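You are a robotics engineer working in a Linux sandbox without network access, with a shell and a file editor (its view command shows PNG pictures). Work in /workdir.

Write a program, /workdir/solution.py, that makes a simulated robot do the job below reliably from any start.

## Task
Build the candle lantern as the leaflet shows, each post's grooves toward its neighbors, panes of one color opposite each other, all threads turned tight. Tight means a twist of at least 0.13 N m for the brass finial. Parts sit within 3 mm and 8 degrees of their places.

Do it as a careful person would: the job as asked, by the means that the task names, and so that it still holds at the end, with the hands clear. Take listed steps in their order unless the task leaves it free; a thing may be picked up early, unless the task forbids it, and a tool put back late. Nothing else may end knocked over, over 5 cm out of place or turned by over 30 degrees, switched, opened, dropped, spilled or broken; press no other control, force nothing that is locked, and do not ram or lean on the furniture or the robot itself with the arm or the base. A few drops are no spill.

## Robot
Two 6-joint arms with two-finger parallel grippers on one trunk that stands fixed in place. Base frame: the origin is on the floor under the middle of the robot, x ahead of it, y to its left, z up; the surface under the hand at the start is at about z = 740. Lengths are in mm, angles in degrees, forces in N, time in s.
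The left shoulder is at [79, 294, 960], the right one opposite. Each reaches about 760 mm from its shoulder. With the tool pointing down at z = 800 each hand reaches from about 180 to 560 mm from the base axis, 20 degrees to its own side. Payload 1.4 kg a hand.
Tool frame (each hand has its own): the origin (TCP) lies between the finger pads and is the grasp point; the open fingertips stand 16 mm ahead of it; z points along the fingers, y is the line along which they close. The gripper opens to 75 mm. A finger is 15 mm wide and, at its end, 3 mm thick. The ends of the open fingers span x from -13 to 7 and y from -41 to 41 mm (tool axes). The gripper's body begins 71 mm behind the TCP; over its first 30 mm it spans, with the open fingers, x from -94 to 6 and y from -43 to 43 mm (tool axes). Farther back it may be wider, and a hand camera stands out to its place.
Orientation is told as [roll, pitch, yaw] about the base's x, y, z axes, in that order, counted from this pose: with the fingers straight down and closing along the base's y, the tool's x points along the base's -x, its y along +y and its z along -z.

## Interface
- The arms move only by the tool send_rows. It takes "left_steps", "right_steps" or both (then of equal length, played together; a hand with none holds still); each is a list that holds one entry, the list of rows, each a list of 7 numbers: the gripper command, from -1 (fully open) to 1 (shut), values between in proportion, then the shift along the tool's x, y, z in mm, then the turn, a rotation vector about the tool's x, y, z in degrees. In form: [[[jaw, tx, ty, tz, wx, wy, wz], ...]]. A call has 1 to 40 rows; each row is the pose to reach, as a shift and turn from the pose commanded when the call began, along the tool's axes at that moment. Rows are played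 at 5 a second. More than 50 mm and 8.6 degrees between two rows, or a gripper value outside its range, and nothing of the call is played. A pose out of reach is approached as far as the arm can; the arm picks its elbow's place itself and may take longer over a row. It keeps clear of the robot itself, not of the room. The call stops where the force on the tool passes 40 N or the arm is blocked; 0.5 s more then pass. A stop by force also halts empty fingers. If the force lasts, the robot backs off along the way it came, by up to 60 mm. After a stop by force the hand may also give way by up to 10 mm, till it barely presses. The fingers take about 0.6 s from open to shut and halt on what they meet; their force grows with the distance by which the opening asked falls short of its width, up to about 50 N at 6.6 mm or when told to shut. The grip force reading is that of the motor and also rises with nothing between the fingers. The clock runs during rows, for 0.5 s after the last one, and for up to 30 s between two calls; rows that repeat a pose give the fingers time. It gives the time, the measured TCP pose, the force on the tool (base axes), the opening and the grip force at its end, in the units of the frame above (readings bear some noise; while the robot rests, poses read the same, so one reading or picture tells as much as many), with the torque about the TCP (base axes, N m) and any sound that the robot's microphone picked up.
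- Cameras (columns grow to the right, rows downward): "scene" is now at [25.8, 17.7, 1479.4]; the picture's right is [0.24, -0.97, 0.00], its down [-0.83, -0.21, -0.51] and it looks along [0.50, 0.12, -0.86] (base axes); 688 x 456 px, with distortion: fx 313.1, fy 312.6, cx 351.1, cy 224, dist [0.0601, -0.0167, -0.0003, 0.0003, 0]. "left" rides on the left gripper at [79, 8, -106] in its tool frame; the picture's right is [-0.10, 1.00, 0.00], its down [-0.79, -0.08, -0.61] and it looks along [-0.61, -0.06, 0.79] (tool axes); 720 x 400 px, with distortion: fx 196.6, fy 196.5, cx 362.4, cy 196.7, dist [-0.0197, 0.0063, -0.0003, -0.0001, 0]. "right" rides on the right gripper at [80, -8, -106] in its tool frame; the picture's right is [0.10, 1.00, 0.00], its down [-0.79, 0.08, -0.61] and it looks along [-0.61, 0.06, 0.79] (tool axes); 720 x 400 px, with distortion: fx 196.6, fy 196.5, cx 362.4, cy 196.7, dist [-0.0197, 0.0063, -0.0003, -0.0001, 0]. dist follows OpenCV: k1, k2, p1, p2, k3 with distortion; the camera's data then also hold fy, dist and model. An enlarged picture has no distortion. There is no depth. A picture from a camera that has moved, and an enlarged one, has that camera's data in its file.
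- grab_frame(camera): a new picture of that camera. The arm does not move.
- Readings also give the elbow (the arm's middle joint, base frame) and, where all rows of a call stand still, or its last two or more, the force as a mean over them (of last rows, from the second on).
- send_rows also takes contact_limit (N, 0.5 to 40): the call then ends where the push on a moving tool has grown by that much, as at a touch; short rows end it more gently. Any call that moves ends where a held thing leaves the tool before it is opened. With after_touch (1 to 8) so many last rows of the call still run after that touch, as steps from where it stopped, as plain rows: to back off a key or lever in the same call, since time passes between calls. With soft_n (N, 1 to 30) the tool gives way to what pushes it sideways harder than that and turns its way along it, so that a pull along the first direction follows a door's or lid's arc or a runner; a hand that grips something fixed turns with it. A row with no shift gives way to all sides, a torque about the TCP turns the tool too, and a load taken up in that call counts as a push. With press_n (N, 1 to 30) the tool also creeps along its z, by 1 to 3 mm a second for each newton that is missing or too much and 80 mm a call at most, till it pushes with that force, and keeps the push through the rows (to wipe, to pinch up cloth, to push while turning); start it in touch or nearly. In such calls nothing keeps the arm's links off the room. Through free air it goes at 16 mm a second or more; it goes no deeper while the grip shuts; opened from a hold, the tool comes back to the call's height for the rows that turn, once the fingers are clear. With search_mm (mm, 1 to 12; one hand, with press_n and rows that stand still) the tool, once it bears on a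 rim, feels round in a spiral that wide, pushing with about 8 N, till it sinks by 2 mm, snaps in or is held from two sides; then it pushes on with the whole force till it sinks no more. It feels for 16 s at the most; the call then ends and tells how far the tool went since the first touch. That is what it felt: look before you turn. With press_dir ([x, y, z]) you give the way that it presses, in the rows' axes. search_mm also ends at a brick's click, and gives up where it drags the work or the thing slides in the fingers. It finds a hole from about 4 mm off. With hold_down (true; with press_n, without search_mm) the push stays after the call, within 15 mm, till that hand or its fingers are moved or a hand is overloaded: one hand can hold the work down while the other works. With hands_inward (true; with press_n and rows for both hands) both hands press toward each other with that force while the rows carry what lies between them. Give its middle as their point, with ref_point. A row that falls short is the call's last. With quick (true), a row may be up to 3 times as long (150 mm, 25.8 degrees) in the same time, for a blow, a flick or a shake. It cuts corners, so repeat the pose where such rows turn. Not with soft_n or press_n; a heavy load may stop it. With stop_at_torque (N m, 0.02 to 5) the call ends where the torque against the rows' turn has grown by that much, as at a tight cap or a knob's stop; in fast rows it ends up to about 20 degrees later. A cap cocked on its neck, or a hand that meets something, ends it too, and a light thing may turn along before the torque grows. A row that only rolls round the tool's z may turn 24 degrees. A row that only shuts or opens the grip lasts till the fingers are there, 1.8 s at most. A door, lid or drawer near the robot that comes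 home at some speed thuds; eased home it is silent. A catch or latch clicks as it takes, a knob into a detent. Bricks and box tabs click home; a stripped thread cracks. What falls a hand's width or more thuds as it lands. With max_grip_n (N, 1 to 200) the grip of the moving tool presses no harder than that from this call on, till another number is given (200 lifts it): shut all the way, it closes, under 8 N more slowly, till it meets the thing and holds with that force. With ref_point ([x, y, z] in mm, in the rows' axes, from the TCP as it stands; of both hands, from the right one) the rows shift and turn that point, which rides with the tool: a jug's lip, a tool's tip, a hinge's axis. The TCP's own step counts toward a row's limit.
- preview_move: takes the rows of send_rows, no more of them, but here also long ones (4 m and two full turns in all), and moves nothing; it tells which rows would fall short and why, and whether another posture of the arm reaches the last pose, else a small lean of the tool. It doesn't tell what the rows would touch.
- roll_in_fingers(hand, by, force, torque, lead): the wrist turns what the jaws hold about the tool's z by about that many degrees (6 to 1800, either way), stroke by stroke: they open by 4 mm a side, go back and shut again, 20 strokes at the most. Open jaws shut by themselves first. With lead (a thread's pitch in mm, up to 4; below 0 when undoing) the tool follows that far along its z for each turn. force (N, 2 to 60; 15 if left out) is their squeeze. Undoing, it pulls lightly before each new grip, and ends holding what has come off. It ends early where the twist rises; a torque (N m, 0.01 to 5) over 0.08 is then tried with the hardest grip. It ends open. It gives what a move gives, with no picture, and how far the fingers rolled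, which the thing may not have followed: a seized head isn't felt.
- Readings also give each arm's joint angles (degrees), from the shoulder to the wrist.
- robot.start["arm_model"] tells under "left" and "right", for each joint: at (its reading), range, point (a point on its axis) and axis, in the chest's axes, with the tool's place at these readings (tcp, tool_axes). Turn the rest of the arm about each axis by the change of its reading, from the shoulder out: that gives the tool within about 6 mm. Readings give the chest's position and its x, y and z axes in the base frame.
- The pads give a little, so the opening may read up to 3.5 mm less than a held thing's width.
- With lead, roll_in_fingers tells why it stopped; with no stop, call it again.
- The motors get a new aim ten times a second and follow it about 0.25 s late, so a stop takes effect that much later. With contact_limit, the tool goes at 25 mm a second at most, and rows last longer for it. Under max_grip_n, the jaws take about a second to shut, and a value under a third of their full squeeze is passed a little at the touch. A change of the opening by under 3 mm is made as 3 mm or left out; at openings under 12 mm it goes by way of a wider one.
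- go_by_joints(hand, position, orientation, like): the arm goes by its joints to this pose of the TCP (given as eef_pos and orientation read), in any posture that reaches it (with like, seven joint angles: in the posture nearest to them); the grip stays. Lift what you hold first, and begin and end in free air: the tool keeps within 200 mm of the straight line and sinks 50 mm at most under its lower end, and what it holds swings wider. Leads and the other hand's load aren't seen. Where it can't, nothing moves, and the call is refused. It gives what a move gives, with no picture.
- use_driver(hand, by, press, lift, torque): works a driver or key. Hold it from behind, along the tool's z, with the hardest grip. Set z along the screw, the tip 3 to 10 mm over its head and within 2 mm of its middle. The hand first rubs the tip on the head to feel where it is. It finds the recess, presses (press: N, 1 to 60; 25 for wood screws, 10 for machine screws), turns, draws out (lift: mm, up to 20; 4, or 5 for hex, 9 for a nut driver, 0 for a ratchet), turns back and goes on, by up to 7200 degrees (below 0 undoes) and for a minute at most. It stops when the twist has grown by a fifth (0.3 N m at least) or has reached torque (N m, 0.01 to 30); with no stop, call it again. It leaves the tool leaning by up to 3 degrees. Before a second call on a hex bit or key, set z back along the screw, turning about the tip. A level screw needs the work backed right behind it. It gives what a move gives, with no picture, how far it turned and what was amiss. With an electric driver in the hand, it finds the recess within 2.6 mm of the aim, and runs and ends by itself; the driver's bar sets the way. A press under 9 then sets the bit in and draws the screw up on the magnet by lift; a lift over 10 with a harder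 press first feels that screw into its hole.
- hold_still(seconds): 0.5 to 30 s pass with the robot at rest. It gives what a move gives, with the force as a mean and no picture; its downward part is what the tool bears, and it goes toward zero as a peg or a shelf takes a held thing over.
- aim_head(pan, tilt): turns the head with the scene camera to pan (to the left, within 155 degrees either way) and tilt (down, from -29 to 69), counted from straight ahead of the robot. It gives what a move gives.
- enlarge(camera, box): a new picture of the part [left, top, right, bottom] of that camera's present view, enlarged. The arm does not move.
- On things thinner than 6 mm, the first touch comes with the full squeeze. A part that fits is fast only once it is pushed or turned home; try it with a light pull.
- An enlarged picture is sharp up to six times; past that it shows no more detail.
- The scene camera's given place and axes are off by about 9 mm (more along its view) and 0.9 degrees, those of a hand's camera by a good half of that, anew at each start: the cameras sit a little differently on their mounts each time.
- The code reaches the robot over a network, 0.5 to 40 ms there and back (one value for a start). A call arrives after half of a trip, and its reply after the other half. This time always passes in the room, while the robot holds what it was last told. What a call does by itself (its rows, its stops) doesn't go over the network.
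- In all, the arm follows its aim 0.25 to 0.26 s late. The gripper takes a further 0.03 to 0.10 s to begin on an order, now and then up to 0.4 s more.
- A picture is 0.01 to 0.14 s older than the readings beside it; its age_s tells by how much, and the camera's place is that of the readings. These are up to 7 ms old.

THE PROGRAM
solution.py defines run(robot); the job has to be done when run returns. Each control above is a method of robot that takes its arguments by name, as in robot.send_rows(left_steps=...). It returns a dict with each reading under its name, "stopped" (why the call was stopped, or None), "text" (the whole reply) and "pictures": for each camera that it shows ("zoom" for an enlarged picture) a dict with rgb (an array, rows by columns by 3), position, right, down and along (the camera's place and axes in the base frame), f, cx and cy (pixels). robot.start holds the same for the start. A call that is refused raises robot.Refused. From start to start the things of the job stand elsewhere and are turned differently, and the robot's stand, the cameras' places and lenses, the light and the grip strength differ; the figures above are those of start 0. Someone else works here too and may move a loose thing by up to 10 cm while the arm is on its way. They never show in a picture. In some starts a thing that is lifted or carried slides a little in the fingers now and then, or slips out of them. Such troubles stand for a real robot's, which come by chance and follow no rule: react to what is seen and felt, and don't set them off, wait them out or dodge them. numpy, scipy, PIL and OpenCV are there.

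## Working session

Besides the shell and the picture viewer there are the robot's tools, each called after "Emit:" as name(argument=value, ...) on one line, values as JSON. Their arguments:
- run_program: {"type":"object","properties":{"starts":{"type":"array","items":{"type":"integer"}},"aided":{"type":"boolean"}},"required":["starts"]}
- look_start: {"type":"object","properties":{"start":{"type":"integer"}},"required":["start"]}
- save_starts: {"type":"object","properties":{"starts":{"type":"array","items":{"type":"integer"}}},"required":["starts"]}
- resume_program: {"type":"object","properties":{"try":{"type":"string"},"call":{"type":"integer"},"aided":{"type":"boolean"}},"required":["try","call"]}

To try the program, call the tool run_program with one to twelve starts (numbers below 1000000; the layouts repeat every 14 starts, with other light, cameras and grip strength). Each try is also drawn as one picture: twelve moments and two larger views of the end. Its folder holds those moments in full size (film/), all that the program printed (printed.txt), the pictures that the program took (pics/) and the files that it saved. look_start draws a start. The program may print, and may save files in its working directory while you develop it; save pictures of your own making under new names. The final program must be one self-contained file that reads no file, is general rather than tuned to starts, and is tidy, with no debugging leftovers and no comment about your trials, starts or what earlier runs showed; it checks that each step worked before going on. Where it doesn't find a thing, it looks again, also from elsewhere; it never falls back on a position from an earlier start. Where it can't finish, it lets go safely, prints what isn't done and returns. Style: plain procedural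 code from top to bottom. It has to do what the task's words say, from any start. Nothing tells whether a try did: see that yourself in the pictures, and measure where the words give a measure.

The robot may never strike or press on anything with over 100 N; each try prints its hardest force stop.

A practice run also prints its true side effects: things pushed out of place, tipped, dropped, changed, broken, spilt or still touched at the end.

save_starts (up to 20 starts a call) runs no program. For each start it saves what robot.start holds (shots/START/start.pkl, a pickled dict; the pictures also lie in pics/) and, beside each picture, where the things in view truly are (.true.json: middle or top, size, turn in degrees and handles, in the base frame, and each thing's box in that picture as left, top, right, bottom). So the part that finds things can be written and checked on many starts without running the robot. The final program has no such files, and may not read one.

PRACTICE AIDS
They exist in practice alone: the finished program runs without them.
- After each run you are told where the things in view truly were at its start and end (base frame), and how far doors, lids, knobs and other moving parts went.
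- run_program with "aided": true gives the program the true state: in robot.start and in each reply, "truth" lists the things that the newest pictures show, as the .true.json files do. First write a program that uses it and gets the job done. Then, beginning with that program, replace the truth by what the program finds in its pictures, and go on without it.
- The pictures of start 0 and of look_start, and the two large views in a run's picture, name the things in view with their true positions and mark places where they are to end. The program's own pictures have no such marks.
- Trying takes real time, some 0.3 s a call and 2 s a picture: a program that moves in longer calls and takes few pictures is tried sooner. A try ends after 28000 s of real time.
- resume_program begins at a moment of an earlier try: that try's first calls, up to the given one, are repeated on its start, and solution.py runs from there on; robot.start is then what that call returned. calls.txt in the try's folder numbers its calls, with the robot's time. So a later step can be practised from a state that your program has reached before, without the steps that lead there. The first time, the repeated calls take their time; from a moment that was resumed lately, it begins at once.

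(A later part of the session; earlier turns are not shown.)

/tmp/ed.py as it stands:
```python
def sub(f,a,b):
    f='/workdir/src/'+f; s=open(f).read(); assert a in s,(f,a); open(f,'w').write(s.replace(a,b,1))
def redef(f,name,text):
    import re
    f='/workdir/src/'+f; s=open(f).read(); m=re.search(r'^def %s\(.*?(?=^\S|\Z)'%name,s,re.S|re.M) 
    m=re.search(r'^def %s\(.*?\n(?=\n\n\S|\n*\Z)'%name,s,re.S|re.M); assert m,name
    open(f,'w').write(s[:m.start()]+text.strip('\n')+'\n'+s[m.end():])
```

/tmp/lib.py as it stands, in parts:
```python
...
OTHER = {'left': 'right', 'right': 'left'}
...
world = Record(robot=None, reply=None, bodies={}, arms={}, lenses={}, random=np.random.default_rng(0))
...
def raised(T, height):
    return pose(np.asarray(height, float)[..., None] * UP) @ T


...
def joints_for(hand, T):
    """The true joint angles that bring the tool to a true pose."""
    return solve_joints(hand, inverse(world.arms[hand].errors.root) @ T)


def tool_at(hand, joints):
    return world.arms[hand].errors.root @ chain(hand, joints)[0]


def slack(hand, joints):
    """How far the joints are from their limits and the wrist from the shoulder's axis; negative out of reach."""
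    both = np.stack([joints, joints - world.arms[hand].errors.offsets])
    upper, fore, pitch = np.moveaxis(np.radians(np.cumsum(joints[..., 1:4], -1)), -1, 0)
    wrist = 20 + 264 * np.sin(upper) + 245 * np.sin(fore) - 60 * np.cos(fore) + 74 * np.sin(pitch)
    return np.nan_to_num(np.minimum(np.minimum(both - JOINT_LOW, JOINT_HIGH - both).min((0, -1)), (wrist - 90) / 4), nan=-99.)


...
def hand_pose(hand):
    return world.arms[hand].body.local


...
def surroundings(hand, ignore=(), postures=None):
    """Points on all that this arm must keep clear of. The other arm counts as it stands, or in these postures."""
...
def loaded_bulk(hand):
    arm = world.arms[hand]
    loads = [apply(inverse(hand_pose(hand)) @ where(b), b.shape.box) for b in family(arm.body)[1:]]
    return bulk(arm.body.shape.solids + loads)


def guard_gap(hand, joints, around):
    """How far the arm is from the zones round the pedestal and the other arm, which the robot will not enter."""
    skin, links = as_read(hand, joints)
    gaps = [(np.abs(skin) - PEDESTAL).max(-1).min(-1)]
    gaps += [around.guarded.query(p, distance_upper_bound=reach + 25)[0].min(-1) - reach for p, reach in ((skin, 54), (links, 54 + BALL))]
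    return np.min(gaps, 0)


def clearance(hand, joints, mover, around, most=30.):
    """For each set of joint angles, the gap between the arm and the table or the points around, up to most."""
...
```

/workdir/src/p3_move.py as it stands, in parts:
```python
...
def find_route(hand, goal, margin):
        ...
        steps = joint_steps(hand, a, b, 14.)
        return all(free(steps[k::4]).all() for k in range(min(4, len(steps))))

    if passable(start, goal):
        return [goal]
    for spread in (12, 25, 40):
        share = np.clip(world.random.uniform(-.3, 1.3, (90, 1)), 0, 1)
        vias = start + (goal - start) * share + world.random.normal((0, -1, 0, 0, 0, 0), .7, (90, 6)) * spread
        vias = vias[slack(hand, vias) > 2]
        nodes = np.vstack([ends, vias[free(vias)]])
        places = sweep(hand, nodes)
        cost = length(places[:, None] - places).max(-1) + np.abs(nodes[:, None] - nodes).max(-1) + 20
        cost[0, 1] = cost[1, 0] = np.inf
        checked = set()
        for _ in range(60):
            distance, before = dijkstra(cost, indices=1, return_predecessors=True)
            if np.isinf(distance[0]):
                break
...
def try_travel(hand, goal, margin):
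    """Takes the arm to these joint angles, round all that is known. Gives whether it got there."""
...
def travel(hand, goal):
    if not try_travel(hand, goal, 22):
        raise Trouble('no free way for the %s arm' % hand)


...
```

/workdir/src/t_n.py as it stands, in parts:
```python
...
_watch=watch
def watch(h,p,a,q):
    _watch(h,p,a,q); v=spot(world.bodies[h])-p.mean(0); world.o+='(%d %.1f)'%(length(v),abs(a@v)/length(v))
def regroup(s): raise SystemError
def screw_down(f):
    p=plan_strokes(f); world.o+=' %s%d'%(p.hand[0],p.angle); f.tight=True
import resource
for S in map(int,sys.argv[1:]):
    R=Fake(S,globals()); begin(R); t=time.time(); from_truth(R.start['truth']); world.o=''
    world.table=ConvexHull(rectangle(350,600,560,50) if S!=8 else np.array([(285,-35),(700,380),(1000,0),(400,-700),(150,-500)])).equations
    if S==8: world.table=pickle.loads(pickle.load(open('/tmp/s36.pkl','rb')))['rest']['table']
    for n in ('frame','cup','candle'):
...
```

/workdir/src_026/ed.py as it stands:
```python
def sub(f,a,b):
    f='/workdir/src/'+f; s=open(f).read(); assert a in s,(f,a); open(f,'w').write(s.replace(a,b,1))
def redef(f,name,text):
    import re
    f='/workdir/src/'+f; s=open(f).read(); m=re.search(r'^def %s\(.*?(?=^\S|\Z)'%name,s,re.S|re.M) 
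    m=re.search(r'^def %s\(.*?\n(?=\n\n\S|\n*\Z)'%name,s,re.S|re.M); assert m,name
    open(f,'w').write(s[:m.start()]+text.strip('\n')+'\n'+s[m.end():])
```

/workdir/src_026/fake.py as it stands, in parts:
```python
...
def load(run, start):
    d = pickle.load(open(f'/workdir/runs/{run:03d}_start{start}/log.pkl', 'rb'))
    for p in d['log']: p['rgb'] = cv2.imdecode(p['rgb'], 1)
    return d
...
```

```bash
cd /workdir/src; cat p6_cal.py | sed -n 1,92p; cat > /tmp/t_dbg.py <<'E'
import sys
sys.path.insert(0,'/workdir/src')
s=open('/workdir/src/t_n.py').read().replace("def regroup(s): raise SystemError","""def regroup(s): raise SystemError
_travel=travel
def travel(hand,goal):
    try: _travel(hand,goal)
    except Trouble:
        import traceback; traceback.print_stack(limit=4)
        ends=np.array([world.arms[hand].joints,goal]); ar=surroundings(hand); print(hand,'ends',ends,'clear',clearance(hand,ends,loaded_bulk(hand),ar,22),'guard',guard_gap(hand,ends,ar),'other',world.arms[OTHER[hand]].joints, hand_pose(OTHER[hand])[:3,3], tool_at(hand,ends)[:,:3,3]); raise
""")
exec(s)
E
OMP_NUM_THREADS=1 python3 /tmp/t_dbg.py 2 7
```

```text
# ---------------------------------------------------------------- calibration

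def calibrated_camera(hand, readings, values):
    """The true pose of the hand's camera at these joint readings, if the arm's errors have these values."""
    errors = arm_errors(hand, values)
    return errors.root @ chain(hand, true_joints(hand, readings, errors))[0] @ world.arms[hand].mount @ errors.mount


def calibration_views(hand, marks, count):
    """Joint angles from which the marks are in view, chosen to tell most about the arm's errors."""
    T, joints = random_hand_poses(hand, (200, 200 * SIDE[hand] - 350, 930), (620, 200 * SIDE[hand] + 350, 1120), 20000)
    shown = np.array([in_view(hand, T, corners_of([b])).all(-1) & (length(T[:, :3, 3] - spot(b)) < 430) for b in marks])
    joints = joints[np.argsort(-shown.sum(0).clip(0, 2), kind='stable')[:min(500, shown.any(0).sum())]]
    joints = joints[clearance(hand, joints, loaded_bulk(hand), surroundings(hand), 65) > 60]
    if len(joints) < count:
        raise Trouble('no views for calibrating the %s arm' % hand)
    back = inverse(calibrated_camera(hand, joints, ERROR_MEAN))
    slopes = np.stack([to_six(back @ calibrated_camera(hand, joints, ERROR_MEAN + e * 1e-3)) * 1e3 for e in np.diag(ERROR_SPREAD)], -1)
    slopes /= np.array([.5, .5, .5, .1, .1, .1])[:, None]
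    gains = np.swapaxes(slopes, 1, 2) @ slopes
    known, chosen = np.eye(len(ERROR_MEAN)), []
    for _ in range(count):
        best = np.linalg.slogdet(known + gains)[1].argmax()
        known = known + gains[best]
        chosen.append(joints[best])
    ordered = [world.arms[hand].joints]
    while chosen:
        ordered.append(chosen.pop(np.abs(np.array(chosen) - ordered[-1]).max(1).argmin()))
    return ordered[1:]


def solve_errors(hand, sightings):
    """Fits the arm's errors to the camera poses that were seen. Gives the sightings that agree with the result."""
    arm = world.arms[hand]
    readings, poses, weights = (np.array([getattr(s, key) for s in sightings]) for key in ('readings', 'pose', 'weight'))

    def misses(errors):
        return (weights @ to_six(inverse(poses) @ calibrated_camera(hand, readings, errors))[..., None])[..., 0]

    def misfit(errors):
        miss = misses(errors)
        return np.concatenate([(errors - ERROR_MEAN) / ERROR_SPREAD, (miss / (1 + (length(miss)[:, None] / 5) ** 2) ** .45).ravel()])

    arm.errors = arm_errors(hand, least_squares(misfit, arm.errors.values, x_scale=ERROR_SPREAD, max_nfev=20).x)
    world.bodies[hand].local = arm.mount @ arm.errors.mount
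    note_readings()
    return [seen for seen, miss in zip(sightings, length(misses(arm.errors.values))) if miss < 6]


def weight_of(covariance, floor):
    return np.linalg.cholesky(np.linalg.inv(covariance + np.diag(np.repeat(floor, 3) ** 2))).T


def sight_marks(hand, picture, marks, rough):
    """Where the hand's camera truly is, told from the marks in its picture; None if they do not show well."""
    arm, camera = world.arms[hand], world.bodies[hand]
    mount, best = camera.local, None
    for _ in range(4 if rough else 2):
        search([picture], marks, camera, np.repeat((9, 4), 3) if rough else np.repeat((2, 1), 3), 6 if rough else 3, 1000)
        result = fit([picture], marks, {hand: np.repeat((15, 3), 3)}, (6, 4, 3, 2, 2, 1.5, 1.2))
        if result.overall > (best.share if best else .6):
            best = Record(pose=where(camera), readings=arm.readings, share=result.overall,
                          weight=weight_of(result.covariance, (.35, .07)))
        camera.local = mount
        if best and best.share > .75:
            break
    return best


def calibrate(hand):
    """Learns the arm's errors from pictures of the large parts, taken in many postures."""
    sightings, agreeing = [], []
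    for count in (9, 5, 5, 5):
        roots = [b for b in things('base', 'frame', 'holder') if found(b)]
        for joints in calibration_views(hand, roots, count):
            if not try_travel(hand, joints, 45):
                continue
            settle(hand)
            shown = [b for root in roots if in_view(hand, hand_pose(hand), corners_of([root])).mean() > .5 for b in family(root)]
            rough = len(agreeing) < 4
            seen = shown and sight_marks(hand, snap(hand, corners_of(shown), 35 if rough else 20), shown, rough)
            if seen:
                sightings.append(seen)
                agreeing = solve_errors(hand, sightings)
        if len(agreeing) >= max(7, .7 * len(sightings)):
            world.arms[hand].calibrated = True
            park(hand)
            return
        resurvey()
    raise Trouble('the %s arm could not be calibrated' % hand)


left ends [[ 50.6  55.7  50.8  43.1 137.1  50.9]
 [ 29.6   5.  100.9  39.4  44.2 -44.9]] clear [13.1 14. ] guard [175.3 162.5] other [-84.8 -16.3 104.5  61.9  90.9  -0.3] [  80. -570. 1050.] [[ 501.6  -80.6  906.5]
 [ 350.    22.5 1024.7]]
Trying again: no free way for the left arm
L2 [300. -30.] 9s sim 223 140MB  fi:l15/3^ ba:l20/0^ cu:r25/2(274 0.7) ca:l40/5(275 0.8) po:r25/1(252 0.8) po:l30/1(295 0.8) po:l55/2 FAIL 
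L7 [330. -40.] 18s sim 593 165MB  fr:r10/5^ ba:l20/0^ cu:l25/2(301 0.8) ca:l30/1(265 0.9) po:r30/1(282 0.6) po:r35/1(240 1.0) po:r45/1(279 0.8) po:r40/4(331 0.8) po:r20/1* pi:l25/0(324 0.6) pi:l35/1(281 0.9) te:l30/1(245 1.0) te:l40/1(307 0.9) fr:r10/1(265 0.7) fi:r15/2(280 1.0) fi:r15/2(273 1.0) fi:l40/2(261 0.9) r210 l210 r210  File "/tmp/lib.py", line 2253, in move_best
    carry(body, goal, plan)
  File "<string>", line 11, in carry
  File "/tmp/lib.py", line 2091, in carry
    travel(hand, joints_for(hand, over(hand, goal, target, hover)))
  File "<string>", line 20, in travel
```

```bash
cd /workdir/src; python3 - <<'E'
from ed import *
sub('p3_move.py',"""        vias = vias[slack(hand, vias) > 2]
""","""        vias = np.vstack([vias, *joints_for(hand, raised(tool_at(hand, ends), spread * np.array([[1], [3]])))])
        vias = vias[slack(hand, vias) > 2]
""")
sub('p3_move.py',"""    if not try_travel(hand, goal, 22):
""","""    if not (try_travel(hand, goal, 22) or try_travel(hand, goal, 12)):
""")
sub('t_n.py',"""def watch(h,p,a,q):
    _watch(h,p,a,q);""","""def watch(h,p,a,q=None,ignore=()):
    _watch(h,p,a,q,ignore);""")
E
(OMP_NUM_THREADS=1 python3 /tmp/t_dbg.py 2 7 0 1 3 4 5 > /tmp/a.txt 2>&1 &  OMP_NUM_THREADS=1 python3 /tmp/t_dbg.py 6 7 8 9 10 11 12 13 > /tmp/b.txt 2>&1; wait); cat /tmp/a.txt /tmp/b.txt | cut -c1-420
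```

```text
L2 [300. -30.] 28s sim 639 152MB  fi:l15/3^ ba:l20/0^ cu:r25/2(274 0.7) ca:l40/5(275 0.8) po:r25/1(301 0.7) po:l30/1(249 0.8) po:l55/2(205 0.8) po:r35/4(300 0.8) po:r20/1* pi:l25/0(273 0.6) pi:l30/1(260 0.7) te:l30/1(289 1.0) te:l40/2(377 1.0) fr:r10/1(248 0.7) fi:r15/2(251 1.0) fi:r15/2(283 0.5) fi:r15/2(270 0.9) fi:r35/2(244 0.9) l210 r210 r210 l210
L7 [330. -40.] 20s sim 587 157MB  fr:r10/5^ ba:l20/0^ cu:l25/2(300 0.7) ca:l30/1(274 0.8) po:r30/1(248 0.8) po:r35/1(274 1.0) po:r45/1(252 0.8) po:r40/4(242 0.8) po:r20/1* pi:l25/0(310 0.6) pi:l35/1(263 0.9) te:l30/1(268 1.0) te:l40/1(264 0.9) fr:r10/1(293 0.7) fi:r15/2(256 0.7) fi:r15/2(262 0.9) fi:l40/2(236 0.9) r210 l210 r210
L0 [330.   0.] 20s sim 621 158MB  fr:r10/4^ ba:l20/0^ cu:l25/3(315 1.0) ca:l30/1(323 0.8) po:r30/1(283 0.7) po:l35/1(268 1.0) po:l45/1(236 0.8) po:r35/4(271 0.8) po:r20/1* pi:l25/0(262 0.7) pi:l35/1(330 0.8) te:l30/1(252 1.0) te:l40/1(238 1.0) fr:r10/1(235 0.7) fi:r15/2(305 0.5) fi:r15/2(289 0.9) fi:l30/2(260 0.7) fi:r40/2(255 0.8) r210 r210 l210 l210
L1 [310.   0.] 27s sim 629 192MB  fr:r10/4^ ba:l20/0^ cu:l25/2(322 0.6) ca:l30/1(309 0.9) po:r25/1(290 0.7) po:r30/1(289 0.7) po:l35/1(248 0.8) po:l40/4(249 1.0) po:r20/1* pi:l25/0(266 0.7) pi:l30/2(278 0.6) te:l30/2(264 1.0) ra:l40/2* te:l50/1(248 1.0) ra:l40/1* fr:r10/1(223 1.0) fi:r15/2(258 1.0) fi:r15/2(255 0.5) fi:l15/2(487 0.6) l210 r210 r210
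L3 [330.  10.] 31s sim 683 192MB  fr:r10/4^ fi:l15/4^ ba:l20/0^ cu:l25/2(283 1.0) ca:r30/1(241 0.9) po:r25/1(292 0.7) po:l35/1(267 1.0) po:r55/2(212 0.8) po:r35/4(245 0.8) po:r20/1* pi:l25/0(286 0.7) pi:l35/3(278 0.7) ra:l50/3* te:l25/1(328 1.0) te:l40/1(324 0.9) ra:l40/1* fr:r10/1(252 0.8) fi:l15/2(236 0.9) fi:r15/2(252 0.9) fi:r35/2(307 1.0) fi:r40/3(242 1.0) l210 r210 l210 r210
L4 [300.   0.] 26s sim 638 192MB  fr:r10/4^ ba:l20/0^ cu:l25/3(306 0.7) ca:l30/1(265 0.9) po:r25/1(274 0.6) po:r25/1(286 0.8) po:l35/1(247 0.8) po:r30/4(282 1.0) po:l20/1* pi:l25/0(318 0.7) pi:l35/1(273 0.8) te:l35/1(293 1.0) ra:l40/2* te:l50/2(276 1.0) fr:r10/1(231 1.0) fi:l15/2(240 1.0) fi:r15/2(266 0.6) fi:l25/2(261 0.6) fi:r15/2(265 0.7) l210 r210 r210 l210
L5 [300. -30.] 36s sim 630 192MB  fr:r10/4^ ba:l20/0^ cu:l25/3(302 0.7) ca:l30/1(325 0.9) po:r25/1(397 0.9) po:r25/1(258 0.8) po:r35/1(219 1.0) po:l40/4(238 0.8) po:r20/1* pi:l25/0(268 0.6) pi:l30/1(278 0.7) te:l30/1(264 1.0) te:l40/1(255 0.9) fr:r10/1(223 0.9) fi:r20/2(206 1.0) fi:l15/2(270 0.4) fi:l35/2(247 0.8) fi:r45/3(226 0.9) r210 l210 l210 r210
L6 [330.   0.] 27s sim 620 161MB  fr:r10/4^ ba:l10/0^ cu:l25/2(283 0.6) ca:l30/1(284 0.9) po:r25/1(249 0.8) po:l35/1(267 1.0) po:r40/1(240 1.0) po:r35/4(254 0.8) po:r20/1* pi:l25/0(267 0.6) pi:l35/1(261 0.9) te:l30/1(290 1.0) te:l35/2(284 0.9) fr:r10/1(241 0.7) fi:l20/2(261 1.0) fi:r15/2(258 0.5) fi:r15/2(268 1.0) fi:r35/2(269 0.5) r210 l210 r210 l210
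L7 [330. -40.] 20s sim 594 161MB  fr:r10/5^ ba:l20/0^ cu:l25/2(337 0.7) ca:l30/1(275 0.9) po:r30/1(281 0.8) po:r35/1(243 1.0) po:r45/1(258 0.8) po:r40/4(276 0.8) po:r20/1* pi:l25/0(286 0.8) pi:l35/1(274 0.9) te:l30/1(297 1.0) te:l40/1(240 0.9) fr:r10/1(268 0.8) fi:r15/2(289 1.0) fi:r15/2(280 1.0) fi:l40/2(240 0.8) r210 l210 r210
L8 [390. -20.] 27s sim 655 172MB  fi:r15/3^ ba:l20/0^ cu:l25/2(311 0.8) ca:l30/1(334 0.9) po:r30/1(260 0.9) po:r35/1(232 0.8) po:r40/1(272 1.0) po:r30/4(257 1.0) po:r20/1* pi:l60/4(233 0.9) ra:l55/5* pi:l40/1(274 0.9) te:l40/1(287 0.9) te:l55/2(239 0.9) ra:l50/3* fr:r30/2(303 0.5) fi:l20/2(251 1.0) fi:r15/2(260 0.7) fi:r15/2(265 1.0) fi:r25/2(255 1.0) r210 l210 r150 l135
L9 [330.   0.] 24s sim 653 194MB  fr:r10/4^ ba:l20/0^ cu:l25/3(278 1.0) ca:l30/1(265 1.0) po:r50/1(240 0.7) po:l50/1(229 0.9) po:r55/2(254 0.7) po:l60/5(235 0.9) po:r20/1* pi:l25/0(264 0.8) pi:l35/1(278 0.8) te:l30/1(255 1.0) ra:l40/2* te:l50/1(256 1.0) fr:r10/1(229 0.9) fi:r15/2(254 1.0) fi:r15/2(311 0.7) fi:r15/2(267 0.8) fi:r25/2(234 0.5) r210 r210 l210 l210
L10 [330.   0.] 23s sim 663 215MB  fr:r10/4^ ba:l20/0^ cu:l30/3(328 0.6) ca:l30/1(257 0.8) po:l50/1(233 0.9) po:r50/1(229 0.7) po:r55/2(247 0.7) po:l55/5(220 0.8) po:r20/1* pi:l25/0(241 0.8) pi:l35/1(299 0.9) te:l25/1(253 1.0) ra:l40/2* te:l40/1(217 0.9) ra:l40/1* fr:r10/1(222 1.0) fi:r15/2(312 1.0) fi:r15/2(282 0.9) fi:r25/2(258 0.8) fi:l35/2(247 0.9) l210 r210 l210 r210
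L11 [330. -20.] 32s sim 633 215MB  fr:r10/5^ fi:r15/3^ ba:l20/0^ cu:l25/2(289 0.7) ca:l30/1(268 0.9) po:r30/1(241 0.7) po:r35/1(295 0.8) po:r40/1(236 1.0) po:r35/4(250 0.8) po:r20/1* pi:l25/0(308 0.6) pi:l35/1(260 0.9) te:l30/1(299 1.0) te:l40/1(273 0.9) fr:r10/1(252 0.7) fi:r15/2(237 1.0) fi:r15/2(311 0.9) fi:r15/2(282 0.8) fi:r25/2(240 1.0) r210 r210 l210 l195
L12 [300. -30.] 26s sim 638 215MB  fi:r15/4^ ba:l20/0^ cu:l25/3(291 0.5) ca:l30/1(312 0.9) po:r25/1(264 0.6) po:r25/1(276 0.7) po:l35/1(235 0.9) po:r25/4(272 1.0) po:r20/1* pi:l25/0(265 0.7) pi:l30/1(316 0.9) te:l30/1(291 0.9) te:l40/1(277 0.9) fr:l10/1(227 0.8) fi:r15/2(278 0.8) fi:r15/2(291 1.0) fi:l15/2(264 0.4) fi:r50/5(241 1.0) l210 r210 r210 l210
L13 [330.   0.] 33s sim 693 215MB  cu:r20/1^ fi:l15/3^ ba:r20/0^ cu:l25/2(300 0.7) ca:l30/2(249 1.0) po:r25/1(275 0.7) po:r40/1(282 1.0) po:r35/4(259 0.8) po:r20/1* po:r40/4(322 1.0) po:l20/1* pi:l25/0(255 0.7) pi:l35/1(311 0.8) te:l25/1(332 1.0) te:l35/2(234 0.9) fr:r10/1(266 0.7) fi:r15/2(294 1.0) fi:r15/2(277 1.0) fi:l15/2(288 0.6) fi:r25/2(248 1.0) r210 r210 l210 l210
```

```bash
cd /workdir; python3 -c "
import json
d=json.load(open('shots/0/pics/000_scene.true.json'))
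for t in d['things'][:4]+d['things'][-2:]: print(t)
print([k for k in d])
"; ls runs/026_start64; tail -30 runs/026_start64/trace.txt | cut -c1-200; grep -n -i "slip\|left the tool" runs/026_start*/trace.txt | cut -c1-170; grep -h "END real" runs/026_start*/trace.txt; grep -h "persist stand_base" runs/026_start*/trace.txt; grep -h -m1 "carry" runs/026_start*/trace.txt
```

```text
{'name': 'lantern base', 'centre': [500.0, 213.0, 820.0], 'size': [140.0, 140.0, 159.0], 'yaw': -87.0, 'tilt': 0, 'foot_top_z': [740.0, 899.0], 'box': [292, 156, 353, 231]}
{'name': 'grooved post', 'centre': [552.0, 37.0, 814.0], 'size': [20.0, 20.0, 124.0], 'yaw': -85.0, 'tilt': 0, 'foot_top_z': [752.0, 876.0], 'box': [386, 168, 399, 204]}
{'name': 'grooved post', 'centre': [556.0, -13.0, 814.0], 'size': [20.0, 20.0, 124.0], 'yaw': -85.0, 'tilt': 0, 'foot_top_z': [752.0, 876.0], 'box': [404, 171, 419, 206]}
{'name': 'grooved post', 'centre': [561.0, -62.0, 814.0], 'size': [20.0, 20.0, 124.0], 'yaw': -85.0, 'tilt': 0, 'foot_top_z': [752.0, 876.0], 'box': [421, 173, 439, 209]}
{'name': 'brass finial', 'centre': [497.0, -207.0, 752.0], 'size': [22.0, 22.0, 25.0], 'yaw': 117.0, 'tilt': 0, 'foot_top_z': [740.0, 765.0], 'box': [473, 236, 481, 241]}
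{'name': 'brass finial', 'centre': [669.0, -161.0, 752.0], 'size': [22.0, 22.0, 25.0], 'yaw': -103.0, 'tilt': 0, 'foot_top_z': [740.0, 765.0]}
['time_s', 'things']
calls.txt
film
film.png
log.pkl
pics
printed.txt
solution.py
trace.txt
1132 1096s   find pane 1 [     0.      0. -10000.] 0.20
1141 1101s   find pane 1 [     0.      0. -10000.] 0.16
1150 1105s   find pane 1 [     0.      0. -10000.] 0.28
1152 1116s regroup
1169 1117s   find pane 1 [     0.      0. -10000.] 0.21
1169 1117s seek_from_above ['pane 1']
1178 1127s   find pane 1 [     0.      0. -10000.] 0.27
1187 1134s   find pane 1 [     0.      0. -10000.] 0.15
1196 1140s   find pane 1 [     0.      0. -10000.] 0.38
1205 1145s   find pane 1 [     0.      0. -10000.] 0.24
1214 1150s   find pane 1 [     0.      0. -10000.] 0.35
1223 1155s   find pane 1 [     0.      0. -10000.] 0.34
1232 1160s   find pane 1 [     0.      0. -10000.] 0.34
1241 1165s   find pane 1 [     0.      0. -10000.] 0.17
1243 1176s regroup
1260 1177s   find pane 1 [     0.      0. -10000.] 0.18
1260 1177s seek_from_above ['pane 1']
1269 1186s   find pane 1 [     0.      0. -10000.] 0.15
1278 1193s   find pane 1 [     0.      0. -10000.] 0.20
1287 1198s   find pane 1 [     0.      0. -10000.] 0.22
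1296 1204s   find pane 1 [     0.      0. -10000.] 0.30
1305 1209s   find pane 1 [     0.      0. -10000.] 0.27
1314 1214s   find pane 1 [     0.      0. -10000.] 0.21
1321 1220s   find pane 1 [484.1 -61.7 740. ] 0.45
1323 1228s carry pane 1 right tilt 30 cost 0.6 to [50. -0. 20.  0.  0. 90.] real 1502
1328 1235s   look TROUBLE the pane 1 is not where it was
1328 1235s   take TROUBLE the pane 1 is not where it was
1328 1235s   carry TROUBLE the pane 1 is not where it was
1328 1235s   persist TROUBLE the pane 1 is not where it was
1330 1244s END real 1514 cpu 185 MB 388
runs/026_start58/trace.txt:64: 217  258s    STOP stopped in row 8 (left hand): the held thing left the tool; the commanded pose is now the measured one  [ 0.5 -0.5 -1.3]
runs/026_start58/trace.txt:65: 217  258s   carry TROUBLE the candle slipped out of the fingers
runs/026_start58/trace.txt:312: 820 1014s    STOP stopped in row 8 (right hand): the held thing left the tool; the commanded pose is now the measured one ['heard: thud'] 
runs/026_start58/trace.txt:313: 820 1014s   travel TROUBLE the finial 0 slipped out of the fingers
runs/026_start58/trace.txt:314: 820 1014s   carry TROUBLE the finial 0 slipped out of the fingers
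runs/026_start60/trace.txt:42: 149  189s    STOP stopped in row 6 (left hand): the held thing left the tool; the commanded pose is now the measured one  [ 0.3 -0.1 -0.3]
runs/026_start60/trace.txt:43: 149  189s   carry TROUBLE the cup slipped out of the fingers
runs/026_start60/trace.txt:88: 267  324s    STOP stopped in row 4 (right hand): the held thing left the tool; the commanded pose is now the measured one  [-1.2 -0.9  0. ]
runs/026_start60/trace.txt:89: 267  324s   travel TROUBLE the post 2 slipped out of the fingers
runs/026_start60/trace.txt:90: 267  324s   carry TROUBLE the post 2 slipped out of the fingers
runs/026_start60/trace.txt:124: 351  426s    STOP stopped in row 20 (right hand): the held thing left the tool; the commanded pose is now the measured one ['heard: thud']
runs/026_start60/trace.txt:125: 351  426s   travel TROUBLE the post 1 slipped out of the fingers
runs/026_start60/trace.txt:126: 351  426s   resurvey TROUBLE the post 1 slipped out of the fingers
runs/026_start60/trace.txt:127: 351  426s   regroup TROUBLE the post 1 slipped out of the fingers
runs/026_start61/trace.txt:62: 192  248s    STOP stopped in row 6 (right hand): the held thing left the tool; the commanded pose is now the measured one  [ 1.   0.8 -0.4]
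runs/026_start61/trace.txt:63: 192  248s   carry TROUBLE the cup slipped out of the fingers
runs/026_start62/trace.txt:99: 282  353s    STOP stopped in row 6 (left hand): the held thing left the tool; the commanded pose is now the measured one ['heard: thud'] [ 
runs/026_start62/trace.txt:100: 282  353s   travel TROUBLE the post 0 slipped out of the fingers
runs/026_start62/trace.txt:101: 282  353s   carry TROUBLE the post 0 slipped out of the fingers
runs/026_start64/trace.txt:61: 193  254s    STOP stopped in row 6 (left hand): the held thing left the tool; the commanded pose is now the measured one  [0.4 0.4 0. ]
runs/026_start64/trace.txt:62: 193  254s   travel TROUBLE the candle slipped out of the fingers
runs/026_start64/trace.txt:63: 193  254s   carry TROUBLE the candle slipped out of the fingers
runs/026_start64/trace.txt:192: 512  667s    STOP stopped in row 20 (left hand): the held thing left the tool; the commanded pose is now the measured one ['heard: thud'] 
runs/026_start64/trace.txt:193: 512  667s   travel TROUBLE the pane 1 slipped out of the fingers
runs/026_start64/trace.txt:194: 512  667s   carry TROUBLE the pane 1 slipped out of the fingers
runs/026_start65/trace.txt:20: 101  133s   look TROUBLE the frame slipped out of the fingers
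runs/026_start65/trace.txt:21: 101  133s   carry TROUBLE the frame slipped out of the fingers
1587 1987s END real 3209 cpu 153 MB 528
1127 1595s END real 1814 cpu 173 MB 552
1607 1606s END real 1856 cpu 205 MB 410
1405 1848s END real 2447 cpu 151 MB 530
1285 1060s END real 1410 cpu 213 MB 402
1023  804s END real 1042 cpu 150 MB 382
1472 1470s END real 2008 cpu 191 MB 392
1516 1925s END real 2749 cpu 151 MB 537
1330 1244s END real 1514 cpu 185 MB 388
1505 1988s END real 2672 cpu 152 MB 515
1727 2356s END real 3117 cpu 186 MB 527
 577  769s END real 934 cpu 81 MB 275
  88  111s persist stand_base 
  88  110s persist stand_base 
 113  130s persist stand_base 
  88  106s persist stand_base 
  88  108s persist stand_base 
  88  105s persist stand_base 
  88  108s persist stand_base 
 114  129s persist stand_base 
  88  114s persist stand_base 
  88  110s persist stand_base 
  88  114s persist stand_base 
  88  109s persist stand_base 
  88  111s carry frame right tilt 10 cost 3.6 to [ 348.  -362.   740.     0.     0.   119.4] real 147
  88  110s carry frame right tilt 10 cost 3.7 to [ 480.  -332.   740.     0.     0.   179.1] real 149
 113  130s carry finial 1 left tilt 15 cost 2.8 to [294.  94. 740.   0.   0. 180.] real 176
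  88  106s carry frame right tilt 10 cost 3.4 to [ 354.  -338.   740.     0.     0.   -30.3] real 144
  88  108s carry frame right tilt 10 cost 3.7 to [ 552. -380.  740.    0.    0.  170.] real 150
  88  105s carry frame right tilt 10 cost 4.3 to [ 354.  -416.   740.    -0.    -0.  -177.4] real 144
  88  108s carry frame right tilt 10 cost 3.6 to [ 384.  -314.   740.     0.     0.   -88.1] real 145
 114  129s carry frame right tilt 10 cost 4.3 to [ 348.  -458.   740.    -0.    -0.  -179.7] real 175
  88  114s carry finial 0 right tilt 15 cost 2.7 to [ 306. -152.  740.   -0.   -0. -150.] real 148
  88  110s carry frame right tilt 10 cost 3.7 to [ 546.  -410.   740.     0.     0.   -83.3] real 144
  88  114s carry frame right tilt 10 cost 3.4 to [ 372.  -452.   740.    -0.    -0.  -125.9] real 147
  88  109s carry finial 0 right tilt 15 cost 3.3 to [ 300. -254.  740.    0.    0.   90.] real 148
```

```bash
cd /workdir/src; cat t_p.py; grep -n "candle" ../runs/026_start56/trace.txt | cut -c1-150 | head
```

```text
# show logged looks: t_p.py run start call [call...]
from fake import *
exec(lib())
def pics_of(e):
    return [as_picture(p['cam'], dict(p, rgb=cv2.imdecode(p['rgb'],1))) for p in e['pics']]
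if __name__=='__main__':
    ims=[]
    for a in sys.argv[1:]:
        run,S,c=map(int,a.split(':'))
        d=pickle.load(open(f'/workdir/runs/{run:03d}_start{S}/log.pkl','rb'))
        e=min([e for e in d['log'] if e['f']=='look'],key=lambda e:abs(e['call']+3-c)); restore(e['after'])
        for p in pics_of(e): ims.append(draw(p,[b for b in things() if found(b)]))
    sheet(ims,'p',2)
7:  16   10s   find candle [341.7 246.4 740. ] 0.78
58: 181  230s carry candle left tilt 30 cost 0.3 to [   0.    0.   19.   -0.   -0. -150.] real 262
59: 187  240s   look l n2 candle 0.79/215 drift 1.0/0.1 off 2.0 at [ 342.   246.6  740.     0.    -0.  -150. ]
64: 200  259s   look l n3 candle 0.61/129 base 0.94/1007 drift 0.3/0.2 off 1.6 slide [-1.6  1.   0.3 -1.4  0.6  0.6] miss [  3.6  -1.1 150.7  -1.   -1
66: 206  267s   look l n3 candle 0.83/90 base 0.93/890 drift 0.6/0.1 off 1.3 slide [-1.1  1.  -0.4 -1.3  0.2  0.6] miss [ 2.2 -1.7 30.6 -0.3  0.3 -0. 
68: 212  270s   look l n3 candle 0.90/82 base 0.93/806 drift 0.7/0.0 off 1.2 slide [-1.1  1.1 -0.4 -1.2  0.2  0.5] miss [ 2.9 -0.8 19.6  0.  -0.1 -0. 
70: 218  273s   look l n3 candle 0.92/84 base 0.92/798 drift 0.5/0.1 off 0.5 slide [-1.1  1.2 -0.3 -1.1  0.2  0.4] miss [ 1.4 -1.  19.6  0.2  0.1 -0. 
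72: 224  276s   look l n3 candle 0.83/101 base 0.92/772 drift 1.0/0.2 off 0.3 slide [-0.9  1.5 -0.4 -0.9  0.1  0.3] miss [-0.2 -0.1 19.8 -0.   0.2 -0.
75: 230  280s   look l n3 candle 0.87/61 base 0.92/810 drift 0.7/0.1 off 0.8 slide [-0.9  1.6 -0.3 -0.9  0.4  0.1] miss [-1.   0.7  5.   0.4 -0.4  0. 
78: 237  288s   look l n3 base 0.93/1016 candle 0.95/153 drift 0.5/0.1 off 0.1 at [   0.6   -0.5   19.4    0.2    0.7 -149.9]
```

```bash
cd /workdir/src; OMP_NUM_THREADS=1 python3 t_p.py 26:56:187 26:56:237
```

```text
(no output)
```

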